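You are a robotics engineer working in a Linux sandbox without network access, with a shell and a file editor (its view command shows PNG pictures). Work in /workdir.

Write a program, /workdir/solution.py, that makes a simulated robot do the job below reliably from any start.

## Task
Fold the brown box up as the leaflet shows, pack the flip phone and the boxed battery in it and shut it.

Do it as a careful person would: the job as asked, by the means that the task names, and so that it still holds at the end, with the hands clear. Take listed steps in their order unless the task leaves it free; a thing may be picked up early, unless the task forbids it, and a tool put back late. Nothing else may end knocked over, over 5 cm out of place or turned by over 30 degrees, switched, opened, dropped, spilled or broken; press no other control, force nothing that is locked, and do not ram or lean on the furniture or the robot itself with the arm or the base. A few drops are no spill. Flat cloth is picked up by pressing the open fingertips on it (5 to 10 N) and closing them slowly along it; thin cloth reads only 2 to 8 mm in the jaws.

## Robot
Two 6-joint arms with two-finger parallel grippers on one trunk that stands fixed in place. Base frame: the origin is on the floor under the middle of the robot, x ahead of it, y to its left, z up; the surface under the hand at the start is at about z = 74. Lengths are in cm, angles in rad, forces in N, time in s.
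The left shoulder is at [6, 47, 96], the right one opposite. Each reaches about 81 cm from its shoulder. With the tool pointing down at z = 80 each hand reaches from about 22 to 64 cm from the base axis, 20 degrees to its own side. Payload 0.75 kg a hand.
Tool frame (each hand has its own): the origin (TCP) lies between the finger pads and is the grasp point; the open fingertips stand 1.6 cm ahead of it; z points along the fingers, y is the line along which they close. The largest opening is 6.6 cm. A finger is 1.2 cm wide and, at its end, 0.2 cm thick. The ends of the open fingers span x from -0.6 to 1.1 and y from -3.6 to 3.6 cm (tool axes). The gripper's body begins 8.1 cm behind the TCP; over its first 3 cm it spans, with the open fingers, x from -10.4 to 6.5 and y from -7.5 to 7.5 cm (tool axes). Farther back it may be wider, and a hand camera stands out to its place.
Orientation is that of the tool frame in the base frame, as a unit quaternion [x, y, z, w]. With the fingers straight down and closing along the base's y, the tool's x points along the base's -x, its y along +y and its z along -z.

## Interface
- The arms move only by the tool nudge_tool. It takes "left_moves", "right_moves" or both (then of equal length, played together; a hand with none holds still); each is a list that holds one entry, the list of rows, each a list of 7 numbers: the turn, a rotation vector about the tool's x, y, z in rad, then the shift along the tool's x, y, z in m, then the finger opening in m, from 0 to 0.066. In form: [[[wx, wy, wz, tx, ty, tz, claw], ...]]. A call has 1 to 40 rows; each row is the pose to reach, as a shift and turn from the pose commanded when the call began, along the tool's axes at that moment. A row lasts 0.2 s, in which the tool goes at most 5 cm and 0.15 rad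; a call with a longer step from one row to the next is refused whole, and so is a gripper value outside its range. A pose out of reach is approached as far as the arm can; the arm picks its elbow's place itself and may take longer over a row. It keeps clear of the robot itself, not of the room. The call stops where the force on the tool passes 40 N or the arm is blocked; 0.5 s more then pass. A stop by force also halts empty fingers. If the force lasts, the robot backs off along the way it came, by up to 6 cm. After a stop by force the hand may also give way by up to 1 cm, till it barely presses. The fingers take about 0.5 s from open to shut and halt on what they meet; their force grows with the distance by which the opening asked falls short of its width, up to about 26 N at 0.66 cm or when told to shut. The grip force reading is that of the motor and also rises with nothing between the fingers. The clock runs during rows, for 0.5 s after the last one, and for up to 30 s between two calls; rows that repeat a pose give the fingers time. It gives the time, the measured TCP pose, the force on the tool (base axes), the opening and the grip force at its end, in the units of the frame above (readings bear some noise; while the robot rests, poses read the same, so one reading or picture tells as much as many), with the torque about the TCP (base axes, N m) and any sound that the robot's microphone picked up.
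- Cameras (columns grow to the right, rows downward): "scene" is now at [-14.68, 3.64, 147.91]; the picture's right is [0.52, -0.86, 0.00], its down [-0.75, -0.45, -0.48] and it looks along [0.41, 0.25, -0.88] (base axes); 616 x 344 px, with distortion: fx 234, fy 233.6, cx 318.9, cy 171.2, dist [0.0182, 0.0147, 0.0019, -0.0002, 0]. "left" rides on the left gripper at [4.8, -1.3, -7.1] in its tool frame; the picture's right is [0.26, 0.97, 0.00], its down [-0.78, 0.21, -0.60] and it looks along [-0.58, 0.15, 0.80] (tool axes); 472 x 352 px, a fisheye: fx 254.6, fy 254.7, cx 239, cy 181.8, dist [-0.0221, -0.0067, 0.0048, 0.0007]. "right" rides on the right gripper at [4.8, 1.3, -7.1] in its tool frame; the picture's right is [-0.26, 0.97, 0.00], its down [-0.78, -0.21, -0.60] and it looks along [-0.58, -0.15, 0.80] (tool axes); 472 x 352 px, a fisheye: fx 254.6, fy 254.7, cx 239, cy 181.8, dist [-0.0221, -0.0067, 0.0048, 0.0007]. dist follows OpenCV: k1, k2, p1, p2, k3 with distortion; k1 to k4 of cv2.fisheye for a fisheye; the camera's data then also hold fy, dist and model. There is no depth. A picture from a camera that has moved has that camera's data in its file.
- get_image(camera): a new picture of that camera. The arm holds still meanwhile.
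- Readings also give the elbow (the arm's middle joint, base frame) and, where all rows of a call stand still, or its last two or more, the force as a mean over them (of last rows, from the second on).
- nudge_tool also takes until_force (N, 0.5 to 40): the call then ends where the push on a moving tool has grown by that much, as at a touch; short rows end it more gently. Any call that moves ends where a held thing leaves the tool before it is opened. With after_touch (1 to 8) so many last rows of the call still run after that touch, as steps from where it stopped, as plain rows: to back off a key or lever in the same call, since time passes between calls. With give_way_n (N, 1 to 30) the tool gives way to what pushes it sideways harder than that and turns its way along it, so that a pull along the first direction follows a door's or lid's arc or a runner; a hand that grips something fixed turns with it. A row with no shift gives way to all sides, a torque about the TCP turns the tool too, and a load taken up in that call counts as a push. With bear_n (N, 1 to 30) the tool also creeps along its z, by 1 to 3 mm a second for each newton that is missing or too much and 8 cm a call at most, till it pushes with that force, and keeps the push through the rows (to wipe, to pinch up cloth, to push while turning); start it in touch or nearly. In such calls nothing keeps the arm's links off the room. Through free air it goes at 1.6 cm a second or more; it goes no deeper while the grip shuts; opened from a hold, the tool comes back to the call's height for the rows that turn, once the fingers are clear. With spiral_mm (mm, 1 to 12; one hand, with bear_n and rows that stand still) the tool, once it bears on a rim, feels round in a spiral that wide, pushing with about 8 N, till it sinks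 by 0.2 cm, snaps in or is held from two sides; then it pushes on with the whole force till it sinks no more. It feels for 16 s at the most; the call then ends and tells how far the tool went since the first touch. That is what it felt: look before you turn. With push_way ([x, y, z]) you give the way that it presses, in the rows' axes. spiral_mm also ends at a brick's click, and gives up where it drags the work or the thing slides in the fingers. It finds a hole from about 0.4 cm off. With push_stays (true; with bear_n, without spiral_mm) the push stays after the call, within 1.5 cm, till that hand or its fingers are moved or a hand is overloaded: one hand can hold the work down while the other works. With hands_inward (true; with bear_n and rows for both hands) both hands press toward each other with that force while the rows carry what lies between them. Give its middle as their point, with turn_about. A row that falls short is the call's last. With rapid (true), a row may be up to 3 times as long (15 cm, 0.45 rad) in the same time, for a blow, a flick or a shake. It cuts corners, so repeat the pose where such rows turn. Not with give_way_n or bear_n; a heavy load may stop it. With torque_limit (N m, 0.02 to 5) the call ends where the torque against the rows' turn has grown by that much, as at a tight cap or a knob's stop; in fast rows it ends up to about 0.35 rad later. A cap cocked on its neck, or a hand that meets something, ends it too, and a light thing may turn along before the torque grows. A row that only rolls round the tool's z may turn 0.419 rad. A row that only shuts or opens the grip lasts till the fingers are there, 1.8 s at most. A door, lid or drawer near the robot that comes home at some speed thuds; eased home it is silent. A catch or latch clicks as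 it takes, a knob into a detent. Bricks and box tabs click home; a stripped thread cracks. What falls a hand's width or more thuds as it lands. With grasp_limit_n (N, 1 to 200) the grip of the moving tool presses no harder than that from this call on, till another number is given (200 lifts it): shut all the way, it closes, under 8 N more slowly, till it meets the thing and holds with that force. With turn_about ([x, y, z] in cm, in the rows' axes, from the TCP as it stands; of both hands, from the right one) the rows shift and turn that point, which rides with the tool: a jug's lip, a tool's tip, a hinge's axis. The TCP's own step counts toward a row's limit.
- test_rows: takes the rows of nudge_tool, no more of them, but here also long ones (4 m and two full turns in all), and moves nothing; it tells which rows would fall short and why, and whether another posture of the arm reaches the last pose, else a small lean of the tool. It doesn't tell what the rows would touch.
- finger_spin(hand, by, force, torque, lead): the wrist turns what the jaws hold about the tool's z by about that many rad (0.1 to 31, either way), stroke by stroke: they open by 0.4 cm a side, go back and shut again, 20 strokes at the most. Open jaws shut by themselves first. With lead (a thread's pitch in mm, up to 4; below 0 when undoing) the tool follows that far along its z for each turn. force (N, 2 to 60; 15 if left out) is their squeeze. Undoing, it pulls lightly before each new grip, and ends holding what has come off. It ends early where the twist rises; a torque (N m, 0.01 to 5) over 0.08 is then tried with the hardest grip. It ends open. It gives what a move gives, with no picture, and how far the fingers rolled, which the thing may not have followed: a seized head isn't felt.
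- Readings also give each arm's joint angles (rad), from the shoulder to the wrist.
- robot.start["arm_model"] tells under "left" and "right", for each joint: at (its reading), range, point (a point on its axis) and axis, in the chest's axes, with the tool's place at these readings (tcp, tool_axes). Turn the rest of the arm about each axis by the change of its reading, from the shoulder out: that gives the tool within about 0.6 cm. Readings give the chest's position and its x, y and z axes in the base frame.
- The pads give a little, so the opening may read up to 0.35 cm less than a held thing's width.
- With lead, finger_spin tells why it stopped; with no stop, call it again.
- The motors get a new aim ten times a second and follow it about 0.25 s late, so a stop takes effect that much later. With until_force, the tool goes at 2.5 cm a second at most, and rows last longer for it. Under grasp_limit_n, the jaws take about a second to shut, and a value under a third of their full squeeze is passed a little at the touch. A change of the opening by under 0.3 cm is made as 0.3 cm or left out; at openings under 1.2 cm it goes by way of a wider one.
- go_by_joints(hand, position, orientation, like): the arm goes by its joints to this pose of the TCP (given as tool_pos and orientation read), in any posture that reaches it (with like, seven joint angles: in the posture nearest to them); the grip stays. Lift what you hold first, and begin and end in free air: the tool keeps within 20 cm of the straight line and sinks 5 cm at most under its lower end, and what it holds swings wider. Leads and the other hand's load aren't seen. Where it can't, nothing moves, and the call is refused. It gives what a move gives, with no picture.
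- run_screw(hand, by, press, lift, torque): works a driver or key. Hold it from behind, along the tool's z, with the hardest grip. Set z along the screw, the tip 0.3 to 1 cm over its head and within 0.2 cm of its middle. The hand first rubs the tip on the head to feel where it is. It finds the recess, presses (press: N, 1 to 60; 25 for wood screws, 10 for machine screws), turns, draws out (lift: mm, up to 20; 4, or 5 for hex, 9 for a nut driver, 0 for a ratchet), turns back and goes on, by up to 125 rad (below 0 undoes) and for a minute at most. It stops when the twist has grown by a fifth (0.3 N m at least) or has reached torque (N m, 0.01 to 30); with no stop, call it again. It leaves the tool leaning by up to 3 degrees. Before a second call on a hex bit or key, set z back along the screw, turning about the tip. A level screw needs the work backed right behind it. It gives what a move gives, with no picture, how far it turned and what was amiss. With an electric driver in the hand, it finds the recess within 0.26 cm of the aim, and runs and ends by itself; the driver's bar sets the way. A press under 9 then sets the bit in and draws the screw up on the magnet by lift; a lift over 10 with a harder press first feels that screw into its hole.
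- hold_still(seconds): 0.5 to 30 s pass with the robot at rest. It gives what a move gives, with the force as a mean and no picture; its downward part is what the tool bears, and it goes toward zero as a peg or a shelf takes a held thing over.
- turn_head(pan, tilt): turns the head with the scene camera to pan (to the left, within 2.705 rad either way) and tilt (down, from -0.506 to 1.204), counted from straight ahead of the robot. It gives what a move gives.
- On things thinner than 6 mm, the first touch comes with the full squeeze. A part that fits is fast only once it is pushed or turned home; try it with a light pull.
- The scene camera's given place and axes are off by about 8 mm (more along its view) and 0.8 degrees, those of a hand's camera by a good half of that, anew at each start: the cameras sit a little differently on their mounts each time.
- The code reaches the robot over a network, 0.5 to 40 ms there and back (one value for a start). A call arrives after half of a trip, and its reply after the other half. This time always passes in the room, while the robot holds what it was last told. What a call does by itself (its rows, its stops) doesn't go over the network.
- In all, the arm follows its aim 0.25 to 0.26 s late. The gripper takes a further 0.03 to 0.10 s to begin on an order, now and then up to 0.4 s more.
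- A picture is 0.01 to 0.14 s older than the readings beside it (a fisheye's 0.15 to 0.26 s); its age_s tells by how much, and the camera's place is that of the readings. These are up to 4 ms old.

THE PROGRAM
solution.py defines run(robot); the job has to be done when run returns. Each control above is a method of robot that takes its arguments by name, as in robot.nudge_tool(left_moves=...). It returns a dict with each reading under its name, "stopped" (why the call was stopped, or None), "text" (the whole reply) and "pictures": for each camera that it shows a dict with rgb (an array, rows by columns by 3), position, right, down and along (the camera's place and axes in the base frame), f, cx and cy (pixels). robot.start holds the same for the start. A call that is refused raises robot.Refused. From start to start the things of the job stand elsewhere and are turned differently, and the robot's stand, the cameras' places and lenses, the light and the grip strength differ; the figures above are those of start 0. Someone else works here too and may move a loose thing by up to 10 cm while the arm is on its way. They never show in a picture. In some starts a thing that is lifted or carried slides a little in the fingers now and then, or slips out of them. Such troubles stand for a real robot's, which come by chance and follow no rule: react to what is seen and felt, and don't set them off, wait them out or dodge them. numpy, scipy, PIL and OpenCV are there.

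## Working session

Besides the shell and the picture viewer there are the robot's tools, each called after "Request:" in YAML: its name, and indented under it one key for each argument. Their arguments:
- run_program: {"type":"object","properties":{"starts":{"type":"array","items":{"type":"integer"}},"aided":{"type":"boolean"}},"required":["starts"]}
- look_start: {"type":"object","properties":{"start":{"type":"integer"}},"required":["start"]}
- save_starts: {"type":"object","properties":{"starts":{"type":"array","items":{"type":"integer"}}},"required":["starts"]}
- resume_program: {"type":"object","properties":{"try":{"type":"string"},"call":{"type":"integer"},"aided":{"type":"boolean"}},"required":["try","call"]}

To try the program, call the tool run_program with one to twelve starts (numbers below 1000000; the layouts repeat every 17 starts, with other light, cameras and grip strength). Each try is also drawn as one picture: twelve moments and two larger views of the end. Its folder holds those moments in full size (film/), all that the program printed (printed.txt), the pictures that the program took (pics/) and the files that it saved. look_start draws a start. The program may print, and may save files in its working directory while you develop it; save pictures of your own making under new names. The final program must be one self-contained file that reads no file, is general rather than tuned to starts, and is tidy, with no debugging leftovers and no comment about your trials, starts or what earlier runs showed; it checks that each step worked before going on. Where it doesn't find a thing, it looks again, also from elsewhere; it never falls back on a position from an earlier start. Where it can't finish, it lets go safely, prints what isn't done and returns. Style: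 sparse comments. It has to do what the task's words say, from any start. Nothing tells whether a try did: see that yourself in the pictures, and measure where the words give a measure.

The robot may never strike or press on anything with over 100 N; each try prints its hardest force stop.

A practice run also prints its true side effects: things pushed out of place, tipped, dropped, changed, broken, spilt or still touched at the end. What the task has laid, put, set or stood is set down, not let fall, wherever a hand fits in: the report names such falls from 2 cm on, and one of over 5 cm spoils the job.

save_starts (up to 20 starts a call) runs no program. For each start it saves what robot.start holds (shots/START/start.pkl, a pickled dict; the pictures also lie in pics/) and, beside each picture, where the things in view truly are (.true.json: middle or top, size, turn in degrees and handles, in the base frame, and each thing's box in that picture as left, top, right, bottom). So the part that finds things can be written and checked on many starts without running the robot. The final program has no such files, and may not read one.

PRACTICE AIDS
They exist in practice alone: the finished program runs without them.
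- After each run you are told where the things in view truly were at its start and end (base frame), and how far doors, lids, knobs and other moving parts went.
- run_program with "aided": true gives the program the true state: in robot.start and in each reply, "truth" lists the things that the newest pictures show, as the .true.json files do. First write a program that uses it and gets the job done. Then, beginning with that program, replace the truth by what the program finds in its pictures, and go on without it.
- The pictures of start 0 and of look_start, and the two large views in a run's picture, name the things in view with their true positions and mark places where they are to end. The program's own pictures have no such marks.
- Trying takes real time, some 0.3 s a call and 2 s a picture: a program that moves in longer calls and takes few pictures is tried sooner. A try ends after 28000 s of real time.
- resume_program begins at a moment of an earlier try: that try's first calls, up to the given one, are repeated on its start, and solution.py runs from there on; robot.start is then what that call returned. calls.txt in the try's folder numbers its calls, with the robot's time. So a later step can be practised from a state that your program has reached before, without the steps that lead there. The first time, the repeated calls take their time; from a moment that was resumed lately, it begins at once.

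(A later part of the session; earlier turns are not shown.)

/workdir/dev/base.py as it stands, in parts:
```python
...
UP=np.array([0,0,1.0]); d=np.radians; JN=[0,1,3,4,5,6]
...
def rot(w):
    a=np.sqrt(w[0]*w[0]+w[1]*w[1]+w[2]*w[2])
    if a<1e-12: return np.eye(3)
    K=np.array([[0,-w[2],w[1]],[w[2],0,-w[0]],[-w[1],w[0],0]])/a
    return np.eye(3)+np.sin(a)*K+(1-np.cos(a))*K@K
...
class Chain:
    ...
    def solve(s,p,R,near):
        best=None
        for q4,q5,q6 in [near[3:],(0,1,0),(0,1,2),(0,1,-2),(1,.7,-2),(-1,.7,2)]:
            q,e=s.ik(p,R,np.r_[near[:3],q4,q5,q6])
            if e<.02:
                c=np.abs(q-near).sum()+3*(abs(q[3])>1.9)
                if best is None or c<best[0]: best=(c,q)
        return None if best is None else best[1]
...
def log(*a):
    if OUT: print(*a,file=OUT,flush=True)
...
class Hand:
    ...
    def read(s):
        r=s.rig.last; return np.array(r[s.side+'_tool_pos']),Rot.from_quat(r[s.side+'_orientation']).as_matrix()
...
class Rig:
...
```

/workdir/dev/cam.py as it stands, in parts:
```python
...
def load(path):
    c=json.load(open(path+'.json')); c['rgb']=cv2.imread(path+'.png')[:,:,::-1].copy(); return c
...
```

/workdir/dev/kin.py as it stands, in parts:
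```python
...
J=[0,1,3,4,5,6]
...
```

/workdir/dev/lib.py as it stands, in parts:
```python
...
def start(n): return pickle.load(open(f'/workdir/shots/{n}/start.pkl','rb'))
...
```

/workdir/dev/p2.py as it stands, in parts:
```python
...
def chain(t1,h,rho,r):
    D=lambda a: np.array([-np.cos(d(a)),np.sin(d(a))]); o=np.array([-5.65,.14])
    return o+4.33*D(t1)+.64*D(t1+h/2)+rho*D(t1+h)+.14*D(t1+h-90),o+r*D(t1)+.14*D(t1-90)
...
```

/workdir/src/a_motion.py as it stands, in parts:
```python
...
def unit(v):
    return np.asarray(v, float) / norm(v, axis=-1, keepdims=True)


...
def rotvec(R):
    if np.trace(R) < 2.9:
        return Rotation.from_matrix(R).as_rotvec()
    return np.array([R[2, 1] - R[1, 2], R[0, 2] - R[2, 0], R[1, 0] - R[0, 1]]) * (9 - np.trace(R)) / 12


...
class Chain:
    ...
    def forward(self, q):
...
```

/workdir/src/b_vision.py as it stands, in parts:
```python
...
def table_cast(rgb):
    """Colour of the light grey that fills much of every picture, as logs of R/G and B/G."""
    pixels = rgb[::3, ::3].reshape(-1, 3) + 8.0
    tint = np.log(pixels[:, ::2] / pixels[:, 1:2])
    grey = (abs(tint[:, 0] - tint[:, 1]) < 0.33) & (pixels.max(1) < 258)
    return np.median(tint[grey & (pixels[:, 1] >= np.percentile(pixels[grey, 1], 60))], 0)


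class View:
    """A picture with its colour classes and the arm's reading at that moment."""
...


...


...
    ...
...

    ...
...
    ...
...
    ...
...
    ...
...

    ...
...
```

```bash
                    b * scale + 2 * k[3] * a * b + k[2] * (r2 + 2 * b * b))
        return np.stack([c['f'] * x + c['cx'], c['fy'] * y + c['cy']], -1)

    @staticmethod
    def sample(image, pixels, border=0):
        return cv2.remap(image, pixels.astype(np.float32), None, cv2.INTER_LINEAR, borderValue=border)

    def strengths(self, pixels, normals, kind, reach):
        """Edge strength (1 is a sure edge) at half-pixel steps across each edge, and where it can be seen."""
        steps = np.arange(-int(2 * reach) - 8, int(2 * reach) + 9) / 2
        line = pixels[:, None] + steps[:, None] * normals[:, None]
        aside = normals[:, None, ::-1] * [1.5, -1.5]
        layers = sum(self.sample(self.layers, line + k * aside) for k in (-1, 0, 1)) / 3
        hidden = self.sample(self.hidden, line, 1)

        def at(values, shift):
            return values[:, 8 + shift:values.shape[1] - 8 + shift]

        rgb, brown = layers[..., :3], layers[..., 3]
        light = np.log(rgb.mean(2) + 0.1)
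        rise = at(light, 1) - at(light, -1)
        card = np.maximum(at(brown, -4), at(brown, -8))
        outline = norm(at(rgb, 1) - at(rgb, -1), axis=2) / 0.07 * card * (1 - at(brown, 4))
        inner = card * np.maximum(at(brown, 4), at(brown, 8))
        kind = kind[:, None]
        strength = np.select([kind == OUTLINE, kind == SHADE, kind == INTO_CUT, kind == OUT_OF_CUT],
                             [outline, abs(rise) / 0.06 * inner, -rise / 0.08 * card, rise / 0.08 * inner],
                             rise / 0.2 * at(hidden, -3))
        free = (np.maximum(at(hidden, -4), at(hidden, 4)) < 0.1) | (kind == FINGER)
        return steps[8:-8], np.maximum(strength, 0) * free, free


# ---------------------------------------------------------------- tracking

SHAPE, HEAD = slice(0, 17), slice(17, 23)
ARM = {'left': 23, 'right': 47}
OFFSET, LOCAL, BACKLASH, MOUNT = (np.arange(6) + k for k in (0, 6, 12, 18))
LOCAL_SPREAD = rad([0.15, 0.15, 0.25, 0.35, 0.3, 0.45])

Edges = namedtuple('Edges', 'pixels normals scale panel kind jacobian')


def twists(axes, points):
    return np.hstack([np.cross(points, axes), axes])


def slides(axes):
    return np.hstack([axes, 0 * axes])


class Tracker:
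    """An iterated Kalman filter on picture edges: box pose, creases, camera mounts and joint errors."""

    def __init__(self):
        self.blank = Blank()
        spread = np.r_[2, 2, rad(6), rad([0.3] * 14), [0.7] * 3, rad([0.8] * 3)]
        arm = np.r_[rad([1.5, 0.7, 0.9, 2.5, 2.5, 3]), LOCAL_SPREAD, rad([0.1, 0.08, 0.1, 0.2, 0.15, 0.35]),
                    [0.5] * 3, rad([0.35] * 3)]
        self.P = np.diag(np.r_[spread, arm, arm] ** 2)
        self.x = np.zeros(len(self.P))
        for first in ARM.values():
            self.x[first + BACKLASH] = rad([0.2, 0.12, 0.18, 0.35, 0.15, 0.85])
        self.last_joints, self.finger_looks = {}, {'left': 0, 'right': 0}

    def index(self, panel):
        return 2 + self.blank.names.index(panel)

    def assume(self, index, value, spread):
        self.x[index] = value
        self.P[index, :] = self.P[:, index] = 0
        self.P[index, index] = np.square(spread)

    def loosen(self, index, spread):
        self.P[index, index] += np.square(spread)

    def arm_errors(self, side, x=None):
        x = self.x if x is None else x
        return x[ARM[side] + OFFSET] + x[ARM[side] + LOCAL], x[ARM[side] + BACKLASH]

    def arm_moved(self, view):
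        side = view.hand.side
        kept = 0.85 * np.exp(-norm(view.q - self.last_joints.get(side, view.q)) ** 2)
        index = ARM[side] + LOCAL
        self.x[index] *= kept
        self.P[index, :] *= kept
        self.P[:, index] *= kept
        self.loosen(index, LOCAL_SPREAD * np.sqrt(1 - kept ** 2))
        self.last_joints[side] = view.q

    def camera(self, view, x):
        """The camera's place and axes, how each state moves it, and the tool's pose."""
        moves = np.zeros((len(x), 6))
        if not view.hand:
            eye, axes = view.eye + x[HEAD][:3], rot(x[HEAD][3:]) @ view.axes
            moves[HEAD] = np.vstack([slides(np.eye(3)), twists(np.eye(3), eye)])
            return eye, axes, moves, None
        first = ARM[view.hand.side]
        offset, backlash = self.arm_errors(view.hand.side, x)
        p, R, points, joint_axes = view.hand.chain.forward(view.q + offset - backlash * view.way)
        mount = x[first + MOUNT]
        eye = p + R @ (view.eye + mount[:3])
        moves[first + OFFSET] = moves[first + LOCAL] = twists(joint_axes, points)
        moves[first + BACKLASH] = -moves[first + OFFSET] * view.way[:, None]
        moves[first + MOUNT] = np.vstack([slides(R.T), twists(R.T, eye)])
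        return eye, R @ rot(mount[3:]) @ view.axes, moves, (p, R)

    def edges(self, view, x, fingers=False):
        eye, axes, moves, tool = self.camera(view, x)
        blank = self.blank
        R, t = blank.place(x[SHAPE])
        if fingers:
            point, along, out = (a @ tool[1].T for a in finger_edges(view.gap))
            point, panel, kind = point + tool[0], np.zeros(len(point), int), np.full(len(point), FINGER)
            side = unit(np.cross(point - eye, along))
            side *= np.sign(dot(side, out))[:, None]
            moves[np.setdiff1d(np.arange(len(x)), ARM[view.hand.side] + MOUNT)] = 0
        else:
            point, along, side, panel, kind = blank.edges(R, t, eye, view.focal)
        pixels = view.project(point, eye, axes)
        normals = unit(view.project(point + 0.01 * along, eye, axes) - pixels)[:, ::-1] * [1, -1]
        scale = dot(view.project(point + 0.01 * side, eye, axes) - pixels, normals) / 0.01
        normals, scale = normals * np.sign(scale)[:, None], abs(scale)
        wrench = np.hstack([side, np.cross(point, side)]) * scale[:, None]
        jacobian = -wrench @ moves.T
        if not fingers:
            creases = twists(np.einsum('kij,kj->ki', R, blank.axis), np.einsum('kij,kj->ki', R, blank.crease) + t)
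            jacobian[:, :3] = wrench @ np.vstack([slides(np.eye(3)[:2]), twists(UP, t[0])]).T
            jacobian[:, 3:17] = (wrench @ creases.T * blank.carries[panel])[:, 1:]
        inside = ((pixels > 3) & (pixels < np.array(view.hidden.shape[::-1]) - 4)).all(1)
        return Edges(*(a[inside] for a in (pixels, normals, scale, panel, kind, jacobian)))

    def measure(self, view, x, reach, skip, fingers=False):
        """Rows of a weighted least-squares problem from the edges found within so many pixels."""
        e = self.edges(view, x, fingers)
        use = ~skip[e.panel] & ((e.kind == OUTLINE) | (e.kind == FINGER) | (reach <= 4))
        if not use.any():
            return np.zeros((0, len(x))), np.zeros(0)
        e = Edges(*(a[use] for a in e))
        steps, strength, free = view.strengths(e.pixels, e.normals, e.kind, reach)
        best = (np.sqrt(strength) * np.exp(-0.5 * (steps / reach) ** 2)).argmax(1)
        near = abs(steps - steps[best, None]) < 1.6
        peak = (strength * near).max(1)
        shares = np.maximum(strength - 0.6 * peak[:, None], 0) * near + 1e-9
        miss = dot(shares, steps) / shares.sum(1)
        found = (peak > 0.6) & (abs(miss) < reach - 0.5) & (free.mean(1) > 0.6)
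        spread = np.hypot(0.3, np.select([fingers, e.kind == OUTLINE], [0.01, 0.04], 0.08) * e.scale)
        weight = np.sqrt(0.15 / (1 + (miss / np.maximum(1.5 * spread, reach / 4)) ** 2)) / np.hypot(spread, reach / 8)
        return (e.jacobian * weight[:, None])[found], (miss * weight)[found]

    def refine(self, views, x, reaches, skip):
        prior = np.linalg.inv(self.P)
        for reach in reaches:
            rows = [self.measure(v, x, reach if v.hand else min(reach, max(2.5, reach / 3)), skip) for v in views]
            rows += [self.measure(v, x, reach, skip, True) for v in views
                     if v.hand and v.gap > 6 and self.finger_looks[v.hand.side] < 4]
            J, miss = (np.concatenate(a) for a in zip(*rows))
            information = prior + J.T @ J
            x = x + np.linalg.solve(information, J.T @ miss - prior @ (x - self.x))
        return x, np.linalg.inv(information)

    def support(self, view, x):
        """For each edge that should show: its panel, its kind and how well the picture bears it out (0 to 1)."""
        e = self.edges(view, x)
        if not len(e.kind):
            return e.panel, e.kind, np.zeros(0)
        steps, strength, free = view.strengths(e.pixels, e.normals, e.kind, 3)
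        slack = np.hypot(1.0, 0.07 * e.scale)[:, None]
        fit = (np.minimum(strength, 1) * np.exp(-0.5 * (steps / slack) ** 2)).max(1)
        seen = free[:, 4:-4].all(1)
        return e.panel[seen], e.kind[seen], fit[seen]

    def evidence(self, views, x):
        total = 0
        for view in views:
            _, kind, fit = self.support(view, x)
            total += np.where(kind == OUTLINE, fit - 0.5, 0.5 * (fit - 0.4)).sum() * (1 if view.hand else 0.4)
        return total

    def sweep(self, views, x, index):
        spread = np.sqrt(self.P[index, index])
        angles = self.x[index] + np.arange(-3 * spread, 3 * spread, rad(2.5))
        scores = []
        for angle in angles[angles > rad(-4)]:
            x[index] = angle
            scores.append((self.evidence(views, x) - 0.5 * ((angle - self.x[index]) / spread) ** 2, angle))
        x[index] = max(scores)[1]

    def fit(self, views):
        """The new state, its covariance and the share of the outline that fits."""
        loose = np.sqrt(np.diag(self.P))[2:17] > rad(3)
        loose[0] = False
        skip = self.blank.carries @ loose > 0
        reach = 4
        for view in views:
            e = self.edges(view, self.x)
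            J = e.jacobian[~skip[e.panel]]
            if len(J):
                reach = max(reach, 2.5 * np.sqrt(np.median(dot(J @ self.P, J))) * (1 if view.hand else 3))
        reach = min(reach, 40)
        x, P = self.refine(views, self.x, [*np.geomspace(reach, 4, int(3 * np.log(reach / 4)) + 2), 3], skip)
        for k in np.flatnonzero(loose):
            self.sweep(views, x, 2 + k)
        x, P = self.refine(views, x, [4, 3, 2.5], np.zeros_like(skip))
        shares = []
        for view in views:
            _, kind, fit = self.support(view, x)
            fit = fit[kind == OUTLINE]
            shares.append(fit.mean() if len(fit) >= 12 else np.nan)
        return x, (P + P.T) / 2, shares

    def accept(self, views, x, P):
        self.x, self.P = x, P
        for view in views:
            if view.hand:
                self.finger_looks[view.hand.side] += view.gap > 6

    def top_view(self, view, image, centre, size, height, per_cm):
        """The image as it lies on a level plane; rows run along x and columns along y."""
        x, y = (np.arange(-s / 2, s / 2, 1 / per_cm) + c for c, s in zip(centre, size))
        points = np.stack([*np.meshgrid(x, y, indexing='ij'), np.full((len(x), len(y)), height)], -1)
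        return view.sample(image, view.project(points, *self.camera(view, self.x)[:2])), points

    def search(self, view):
        """Find the box anywhere on the table by its brown outline. Gives x, y, heading and the share that fits."""
        seen = 1 - view.hidden
        brown, points = self.top_view(view, view.brown * seen, (40, 15), (110, 140), TABLE, 2)
        bare = self.top_view(view, (1 - view.brown) * seen, (40, 15), (110, 140), TABLE, 2)[0]
        eye, middle = self.camera(view, self.x)[0], points[110, 140]
        patch = points[110 - 56:110 + 57, 140 - 56:140 + 57]
        rays, shape, best = unit(patch - eye).reshape(-1, 3), self.x[SHAPE].copy(), (-np.inf,)
        for angle in np.arange(-90, 180, 4):
            shape[:3] = *middle[:2], rad(angle)
            mask = np.isfinite(self.blank.cast(*self.blank.place(shape), eye, rays)[0])
            mask = mask.reshape(patch.shape[:2]).astype(np.float32)
            ring = cv2.dilate(mask, np.ones((9, 9))) - mask
            score = (cv2.matchTemplate(brown - 2 * bare, mask, cv2.TM_CCORR)
                     - 2 * cv2.matchTemplate(brown, ring, cv2.TM_CCORR)) / mask.sum()
            i, j = np.unravel_index(score.argmax(), score.shape)
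            best = max(best, (score[i, j], *points[i + 56, j + 56, :2], rad(angle)))
        return np.array(best[1:]), best[0]


E
cd /workdir; cat > dev/lib.py <<'E'
import sys,pickle,json,glob,time
for f in ('a_motion','b_vision'): exec(compile(open(f'/workdir/src/{f}.py').read(),f'/workdir/src/{f}.py','exec'),globals())
np.set_printoptions(precision=2,suppress=True,linewidth=200)
def start(n): return pickle.load(open(f'/workdir/shots/{n}/start.pkl','rb'))
def truth0(n):
    T=json.load(open(glob.glob(f'/workdir/shots/{n}/pics/*scene.true.json')[0])); return {t['name']:t for t in (T if isinstance(T,list) else T['things'])}
class Dummy:
    def __init__(s,S): s.start=S
def draw(tr,view,x,scale=2,crop=None,fingers=False):
    im=cv2.resize(view.picture['rgb'][:,:,::-1],None,fx=scale,fy=scale,interpolation=cv2.INTER_CUBIC)
    for e in [tr.edges(view,x)]+([tr.edges(view,x,True)] if fingers else []):
        for p,k in zip(e.pixels,e.kind): cv2.circle(im,tuple(np.round(((p+.5)*scale-.5)*8).astype(int).tolist()),7,[(0,0,255),(255,0,0),(0,255,0),(255,255,0),(0,255,255)][k],-1,cv2.LINE_AA,3)
    if crop: im=im[crop[1]*scale:crop[3]*scale,crop[0]*scale:crop[2]*scale]
    return im
E
cat > /tmp/t.py <<'E'
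exec(open('/workdir/dev/lib.py').read())
for n in range(17):
    S=start(n); T=truth0(n)['brown box']; tr=Tracker(); c=S['pictures']['scene']; v=View(c,table_cast(c['rgb']))
    t0=time.time(); p,s=tr.search(v); t1=time.time(); tr.assume(np.arange(3),p,[1,1,rad(3)]); x,P,sh=tr.fit([v])
    tru=np.r_[T['centre'][:2],T['yaw']+90]; f=lambda p: np.r_[p[:2],np.degrees(p[2])]-tru
    print(n,f(p),'%.2f'%s,f(x),np.array(sh),'%.1f %.1f'%(t1-t0,time.time()-t1),[table_cast(S['pictures'][k]['rgb']) for k in('scene','left','right')])
print(len(tr.blank.point))
E
python3 /tmp/t.py
```

```text
0 [ 0.9 -1.9  0. ] 0.72 [ 0.84 -1.49 -0.84] [0.92] 0.7 0.0 [array([ 0.06, -0.06]), array([-0.01, -0.01]), array([ 0.05, -0.04])]
1 [ 1.8  0.7 -1. ] 0.89 [ 0.62  0.51 -0.27] [0.99] 0.7 0.0 [array([ 0.01, -0.05]), array([ 0.  , -0.02]), array([ 0.02, -0.05])]
2 [-0.9 -0.5  2. ] 0.79 [-1.35 -0.32  0.2 ] [0.84] 0.6 0.0 [array([ 0.03, -0.05]), array([ 0.01, -0.03]), array([ 0.07, -0.07])]
3 [-0.8  1.2  0. ] 0.67 [-0.42  1.08  0.55] [0.98] 0.5 0.0 [array([ 0.04, -0.09]), array([ 0.06, -0.09]), array([ 0.03, -0.08])]
4 [-1.5  0.1  2. ] 0.79 [-0.6   0.28  0.32] [0.98] 0.5 0.0 [array([ 0.03, -0.06]), array([ 0.03, -0.05]), array([ 0.01, -0.04])]
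5 [0.  0.6 0. ] 0.91 [-0.8   0.58  0.23] [0.99] 0.5 0.0 [array([ 0.06, -0.1 ]), array([ 0.04, -0.09]), array([ 0.03, -0.06])]
6 [0.2 1.5 3. ] 0.86 [-0.25  1.53  1.07] [0.98] 0.5 0.0 [array([ 0.04, -0.07]), array([ 0.02, -0.05]), array([ 0.02, -0.04])]
7 [ 1.2  1.4 -1. ] 0.79 [ 0.08  0.63 -0.27] [0.94] 0.5 0.0 [array([ 0.02, -0.04]), array([ 0.  , -0.01]), array([-0.01, -0.04])]
8 [ 1.1 -0.8  1. ] 0.85 [ 0.23 -0.92 -0.62] [0.98] 0.6 0.0 [array([ 0.06, -0.08]), array([ 0.01, -0.04]), array([ 0.03, -0.05])]
9 [ 1.1  0.3 -1. ] 0.86 [ 0.92  0.24 -0.26] [0.99] 0.5 0.0 [array([ 0.02, -0.05]), array([-0.  , -0.03]), array([-0.02, -0.02])]
10 [2.2 1.3 0. ] 0.91 [1.21 1.13 0.24] [0.99] 0.5 0.0 [array([-0.01, -0.05]), array([ 0.  , -0.04]), array([ 0.01, -0.04])]
11 [-0.9  1.4 -1. ] 0.80 [-0.76  1.39 -0.  ] [0.98] 0.5 0.0 [array([ 0.06, -0.07]), array([ 0.01, -0.05]), array([ 0.02, -0.06])]
12 [0.2 0.5 2. ] 0.87 [-0.27  0.71  1.34] [0.99] 0.5 0.0 [array([ 0.05, -0.06]), array([ 0.03, -0.05]), array([ 0.04, -0.03])]
13 [ 1.2 -0.2 -1. ] 0.84 [ 1.   -0.39 -0.53] [0.97] 0.5 0.0 [array([ 0.02, -0.01]), array([ 0.01, -0.01]), array([ 0.01, -0.01])]
14 [-0.2 -1.1 -2. ] 0.85 [-0.53 -1.09 -1.22] [0.98] 0.5 0.0 [array([ 0.  , -0.04]), array([-0.04, -0.01]), array([ 0.03, -0.03])]
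15 [0.4 0.2 1. ] 0.85 [-0.47  0.23  0.33] [0.98] 0.5 0.0 [array([ 0.03, -0.07]), array([ 0.03, -0.07]), array([ 0.01, -0.04])]
16 [1.1 1.3 2. ] 0.86 [0.31 1.04 0.14] [0.98] 0.5 0.0 [array([ 0.01, -0.05]), array([-0.01, -0.03]), array([-0.01, -0.04])]
724
```

```bash
cd /workdir; cat > dev/t_cal.py <<'E'
exec(open('/workdir/dev/lib.py').read())
for run,st in [('006_start2',2),('006_start6',6)]:
    S=start(st); rig=Rig(Dummy(S)); tr=Tracker(); casts={k:table_cast(S['pictures'][k]['rgb']) for k in S['pictures']}
    v=View(S['pictures']['scene'],casts['scene']); p,s=tr.search(v); tr.assume(np.arange(3),p,[2,2,rad(4)]); x,P,sh=tr.fit([v]); tr.accept([v],x,P)
    L=pickle.load(open(f'/workdir/runs/{run}/log.pkl','rb')); T=pickle.load(open(f'/workdir/runs/{run}/trace.pkl','rb')); E={'left':[],'right':[]}; t0=time.time()
    for l in L:
        side=l['cam']; r=l['read']; i=[k for k,t in enumerate(T) if t['side']==side and t['read']['t']==r['t']][0]
        h=getattr(rig,side); rig.reading=r; h.way=np.tanh((T[i]['q']-T[i-1]['q'])/.02); v=View(l['pic'],casts[side],h); tr.arm_moved(v)
        x,P,sh=tr.fit([v])
        def tip(x):
            p,R=tr.camera(v,x)[3]; return rot(-UP*x[2])@(p+R@TIP-np.r_[x[:2],0]),R
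        e=tip(x)[0]-tip(tr.x)[0]; E[side].append(np.r_[e,np.degrees(rotvec(tip(x)[1]@tip(tr.x)[1].T)),sh[0]])
        if sh[0]>.6: tr.accept([v],x,P)
    print(run,'%.1fs'%(time.time()-t0),tr.x[:2],np.degrees(tr.x[2]),truth0(st)['brown box']['centre'],truth0(st)['brown box']['yaw']+90,tr.x[17:20],np.degrees(tr.x[20:23]))
    for side in E:
        A=np.array(E[side]); print(side,'err',norm(A[:,:3],axis=1)[:12],'share',np.sort(A[:,6])[:5],'\n   rms',np.sqrt((A[8:,:6]**2).mean(0)))
        f=ARM[side]; print('   off',np.degrees(tr.x[f+OFFSET]),'b',np.degrees(tr.x[f+BACKLASH]),'m',tr.x[f+MOUNT][:3],np.degrees(tr.x[f+MOUNT][3:]))
E
python3 dev/t_cal.py
```

```text
006_start2 2.4s [35.2   9.77] 13.067915443072568 [34.9, 9.5, 74.1] 12.0 [ 1.49 -0.03 -1.01] [-0.11 -0.35  0.84]
left err [1.3  0.44 0.23 0.31 0.53 0.27 0.31 0.24 0.2  0.14 0.17 0.15] share [0.95 0.95 0.96 0.96 0.96] 
   rms [0.12 0.12 0.11 0.17 0.25 0.55]
   off [-0.4   0.06 -0.35  0.03  0.6  -4.17] b [0.13 0.16 0.21 0.36 0.16 0.65] m [ 0.65 -0.25 -0.46] [-0.14 -0.24 -0.16]
right err [0.58 0.97 0.34 0.27 0.35 0.42 0.14 0.51 0.41 0.19 0.51 0.38] share [0.9  0.93 0.94 0.95 0.96] 
   rms [0.19 0.2  0.19 0.39 0.4  0.87]
   off [ 1.1   0.57 -0.4  -2.3  -2.47 -0.68] b [0.28 0.19 0.26 0.44 0.19 1.09] m [-0.27  0.04  0.36] [-0.55  0.15 -0.03]
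006_start6 2.4s [37.17 15.7 ] 3.785437652014319 [37.3, 15.5, 74.1] 3.0 [ 0.32 -0.63  0.34] [-0.33  0.39 -0.3 ]
left err [2.52 0.44 0.57 0.25 0.49 0.22 0.2  0.38 0.35 0.17 0.36 0.14] share [0.89 0.92 0.92 0.93 0.95] 
   rms [0.14 0.12 0.08 0.2  0.24 0.54]
   off [-0.73 -0.08 -0.04  0.56  1.33 -2.1 ] b [0.15 0.15 0.25 0.37 0.2  0.57] m [-0.84  0.08  0.22] [-0.26 -0.03  0.17]
right err [1.5  1.04 0.85 0.28 0.85 0.51 0.51 0.35 0.39 0.13 0.44 0.51] share [0.02 0.21 0.69 0.72 0.94] 
   rms [0.21 0.2  0.3  0.49 0.4  0.58]
   off [ 2.32  0.54 -0.53 -5.09 -1.57 -1.85] b [0.23 0.21 0.33 0.53 0.37 1.16] m [ 0.75 -0.12  0.06] [ 0.09 -0.15 -0.02]
```

```bash
cd /workdir; cat > dev/t_cal2.py <<'E'
exec(open('/workdir/dev/lib.py').read())
def grav(ch,q):
    p,R,P,A=ch.forward(q)
    C=[(1,(P[1]*.35+P[2]*.65),.8),(2,(P[2]+P[3])/2,.32),(3,(P[3]*.3+P[4]*.7),.41),(4,(P[4]*.4+P[5]*.6),.12),(5,p+R@[-1.0,0,-11.5],.6)]
    return np.array([sum(A[i]@np.cross(c-P[i],[0,0,-9.8*m]) for k,c,m in C if k>=i) for i in range(6)])/100
D={}
for run,st in [('006_start2',2),('006_start6',6)]:
    S=start(st); rig=Rig(Dummy(S)); tr=Tracker(); casts={k:table_cast(S['pictures'][k]['rgb']) for k in S['pictures']}
    v=View(S['pictures']['scene'],casts['scene']); p,s=tr.search(v); tr.assume(np.arange(3),p,[2,2,rad(4)]); x,P,sh=tr.fit([v]); tr.accept([v],x,P)
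    L=pickle.load(open(f'/workdir/runs/{run}/log.pkl','rb')); T=pickle.load(open(f'/workdir/runs/{run}/trace.pkl','rb')); V=[]
    for l in L:
        side=l['cam']; r=l['read']; i=[k for k,t in enumerate(T) if t['side']==side and t['read']['t']==r['t']][0]
        h=getattr(rig,side); rig.reading=r; h.way=np.tanh((T[i]['q']-T[i-1]['q'])/.02); v=View(l['pic'],casts[side],h); tr.arm_moved(v)
        x,P,sh=tr.fit([v])
        if sh[0]>.8:
            tr.accept([v],x,P); J,m=tr.measure(v,x,2.5,np.zeros(15,bool)); idx=ARM[side]+OFFSET
            D.setdefault((run,side),[]).append(dict(v=v,x=x.copy(),J=J[:,idx],m=m,g=grav(h.chain,v.q),e=v.q-T[i]['q'],Jb=J[:,:3],Jm=J[:,ARM[side]+MOUNT]))
for key,V in D.items():
    side=key[1]; f=ARM[side]; print(key,len(V))
    def cart(u,kind):
        v=u['v']; p,R,P,A=v.hand.chain.forward(v.q); Jq=twists(A,P).T
        if kind=='base': T=np.vstack([slides(np.eye(3)),twists(np.eye(3)[:2]*.02,P[0])])
        if kind=='len': T=slides(unit(np.array([P[2]-P[1],P[4]-P[2],p-P[4]])))
        if kind=='skew': T=np.vstack([twists(unit(np.cross(A[i],A[i+1]))*.02,P[i+1]) for i in(0,2,3,4)]+[twists(unit(P[2]-P[1])*.02,P[2])])
        return np.linalg.solve(Jq,T.T)
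    F={'gain':lambda u:np.diag(u['v'].q)*.02,'grav':lambda u:np.diag(u['g'])*.02,'sgrav':lambda u:np.diag(np.tanh(u['g']/.1))*.01,'e':lambda u:np.diag(u['e']),'base':lambda u:cart(u,'base'),'len':lambda u:cart(u,'len'),'skew':lambda u:cart(u,'skew'),'sin2':lambda u:np.hstack([np.diag(np.sin(2*u['v'].q)),np.diag(np.cos(2*u['v'].q))])*.01}
    for names in [[]]+[[k] for k in F]+[['gain','grav'],['len','skew'],list(F)]:
        A=[];b=[];W=[]
        for u in V:
            v=u['v']; x=u['x']; dq=x[f+OFFSET]+x[f+LOCAL]-x[f+BACKLASH]*v.way
            y=u['m']+u['J']@dq+u['Jb']@(x[:3]-V[-1]['x'][:3])+u['Jm']@(x[f+MOUNT]-V[-1]['x'][f+MOUNT])
            M=np.hstack([u['J']@np.hstack([np.eye(6),-np.diag(v.way)]),u['Jb'],u['Jm']]+[u['J']@F[k](u) for k in names])
            C=np.eye(len(y))+u['J']@np.diag(LOCAL_SPREAD**2)@u['J'].T; Lc=np.linalg.inv(np.linalg.cholesky(C)); A.append(Lc@M); b.append(Lc@y); W.append((M,y))
        A=np.vstack(A); b=np.concatenate(b); reg=np.r_[[10]*6,[50]*6,1,1,30,[10]*3,[300]*3,[1]*(A.shape[1]-21)]
        c=np.linalg.solve(A.T@A+np.diag(reg**2),A.T@b); E=[]
        for u,(M,y) in zip(V,W):
            l=np.linalg.solve(u['J'].T@u['J']+np.diag(1/(3*LOCAL_SPREAD)**2),u['J'].T@(y-M@c)); p,R,P,Ax=u['v'].hand.chain.forward(u['v'].q); E.append(np.r_[np.cross(Ax,p+R@TIP-P).T@l,np.degrees(Ax.T@l)])
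        print('  ',names if len(names)<3 else 'all',np.sqrt((np.array(E)**2).mean(0)),c[21:] if len(names)==1 else '')
E
python3 dev/t_cal2.py
```

```text
('006_start2', 'left') 37
   [] [0.11 0.13 0.1  0.16 0.23 0.5 ] 
   ['gain'] [0.1  0.12 0.1  0.15 0.23 0.47] [-0.38 -0.24 -0.08  0.11 -0.03 -0.11]
   ['grav'] [0.11 0.13 0.1  0.16 0.23 0.49] [ 0.   -0.02 -0.14 -0.4  -0.11  0.07]
   ['sgrav'] [0.11 0.13 0.1  0.16 0.23 0.49] [ 0.    0.   -0.   -0.12 -0.02  0.25]
   ['e'] [0.11 0.13 0.1  0.16 0.22 0.49] [-0.25 -0.13 -0.13  0.06 -0.19  0.06]
   ['base'] [0.11 0.13 0.1  0.16 0.22 0.49] [ 0.35  0.2   0.03 -0.15  0.06]
   ['len'] [0.11 0.12 0.1  0.16 0.23 0.5 ] [-0.23 -0.14 -0.21]
   ['skew'] [0.11 0.13 0.1  0.16 0.22 0.49] [ 0.35 -0.18 -0.1  -0.31 -0.12]
   ['sin2'] [0.1  0.12 0.1  0.14 0.22 0.48] [-0.22 -0.3  -0.06  0.3  -0.21  0.21  0.41  0.05 -0.02 -0.32  0.05  0.01]
   ['gain', 'grav'] [0.1  0.12 0.1  0.15 0.23 0.47] 
   ['len', 'skew'] [0.1  0.13 0.1  0.16 0.22 0.49] 
   all [0.1  0.11 0.09 0.13 0.21 0.42] 
('006_start2', 'right') 37
   [] [0.18 0.17 0.22 0.42 0.39 0.78] 
   ['gain'] [0.17 0.16 0.2  0.38 0.37 0.74] [-0.45 -0.62 -0.39 -0.49 -0.37 -0.21]
   ['grav'] [0.19 0.17 0.21 0.4  0.4  0.79] [ 0.   -0.09  0.24  0.66  0.48 -0.3 ]
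   ['sgrav'] [0.19 0.17 0.22 0.41 0.38 0.78] [ 0.    0.01 -0.01  0.2   0.35 -0.62]
   ['e'] [0.17 0.17 0.21 0.42 0.38 0.76] [-0.5   0.23  0.22  0.17  0.23 -0.48]
   ['base'] [0.19 0.17 0.22 0.42 0.39 0.79] [-0.35 -0.15  0.18 -0.42  0.12]
   ['len'] [0.17 0.17 0.21 0.41 0.39 0.79] [-0.38 -0.33 -0.09]
   ['skew'] [0.17 0.17 0.22 0.42 0.38 0.79] [-0.56 -0.13 -0.04  0.01 -0.62]
   ['sin2'] [0.17 0.15 0.2  0.36 0.38 0.74] [ 0.72 -0.29  0.   -0.48  0.15  0.73  0.17  0.6   0.38  0.71  0.31  0.28]
   ['gain', 'grav'] [0.17 0.16 0.2  0.38 0.37 0.74] 
   ['len', 'skew'] [0.17 0.17 0.21 0.41 0.39 0.79] 
   all [0.16 0.14 0.18 0.32 0.36 0.68] 
('006_start6', 'left') 37
   [] [0.13 0.12 0.09 0.23 0.26 0.47] 
   ['gain'] [0.12 0.12 0.09 0.24 0.25 0.47] [-0.15  0.1   0.04 -0.04 -0.13 -0.02]
   ['grav'] [0.12 0.12 0.09 0.24 0.25 0.47] [ 0.    0.02 -0.07 -0.05  0.63  0.02]
   ['sgrav'] [0.12 0.12 0.09 0.25 0.25 0.47] [ 0.   -0.    0.   -0.06  0.26  0.06]
   ['e'] [0.13 0.12 0.1  0.24 0.26 0.46] [0.14 0.09 0.25 0.04 0.34 0.17]
   ['base'] [0.12 0.12 0.09 0.23 0.25 0.48] [ 0.42  0.32 -0.05 -0.1   0.04]
   ['len'] [0.13 0.12 0.09 0.23 0.26 0.47] [-0.05 -0.04 -0.04]
   ['skew'] [0.12 0.13 0.09 0.24 0.25 0.48] [-0.14  0.09  0.17  0.06 -0.03]
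   ['sin2'] [0.12 0.12 0.08 0.24 0.26 0.46] [-0.44  0.53  0.24  0.09  0.69 -0.06 -0.17  0.43  0.53  0.16  0.05 -0.02]
   ['gain', 'grav'] [0.12 0.12 0.09 0.24 0.25 0.47] 
   ['len', 'skew'] [0.12 0.13 0.09 0.24 0.25 0.48] 
   all [0.11 0.11 0.08 0.23 0.23 0.44] 
('006_start6', 'right') 33
   [] [0.18 0.14 0.23 0.49 0.39 0.65] 
   ['gain'] [0.18 0.14 0.23 0.47 0.34 0.6 ] [-0.14 -0.07 -0.08 -0.07 -0.25 -0.22]
   ['grav'] [0.17 0.14 0.21 0.47 0.38 0.65] [ 0.   -0.02  0.42 -0.45  0.43 -0.46]
   ['sgrav'] [0.17 0.14 0.22 0.47 0.36 0.63] [ 0.    0.01 -0.01 -0.21  0.89 -1.17]
   ['e'] [0.15 0.13 0.22 0.46 0.37 0.64] [-0.6  -0.08 -0.04  0.97  0.08  0.36]
   ['base'] [0.17 0.14 0.22 0.49 0.38 0.65] [ 0.13  0.32  0.08  0.68 -0.82]
   ['len'] [0.18 0.14 0.23 0.49 0.39 0.65] [ 0.07 -0.04 -0.02]
   ['skew'] [0.17 0.14 0.23 0.49 0.38 0.65] [ 0.53 -0.12 -0.09 -0.12  0.18]
   ['sin2'] [0.17 0.14 0.22 0.46 0.38 0.65] [ 0.29 -0.86  0.15  0.2   0.54  0.12 -0.15  0.2   0.08  0.42  0.19 -0.21]
   ['gain', 'grav'] [0.17 0.14 0.21 0.45 0.34 0.6 ] 
   ['len', 'skew'] [0.17 0.14 0.23 0.49 0.38 0.65] 
   all [0.13 0.1  0.2  0.38 0.31 0.59] 
```

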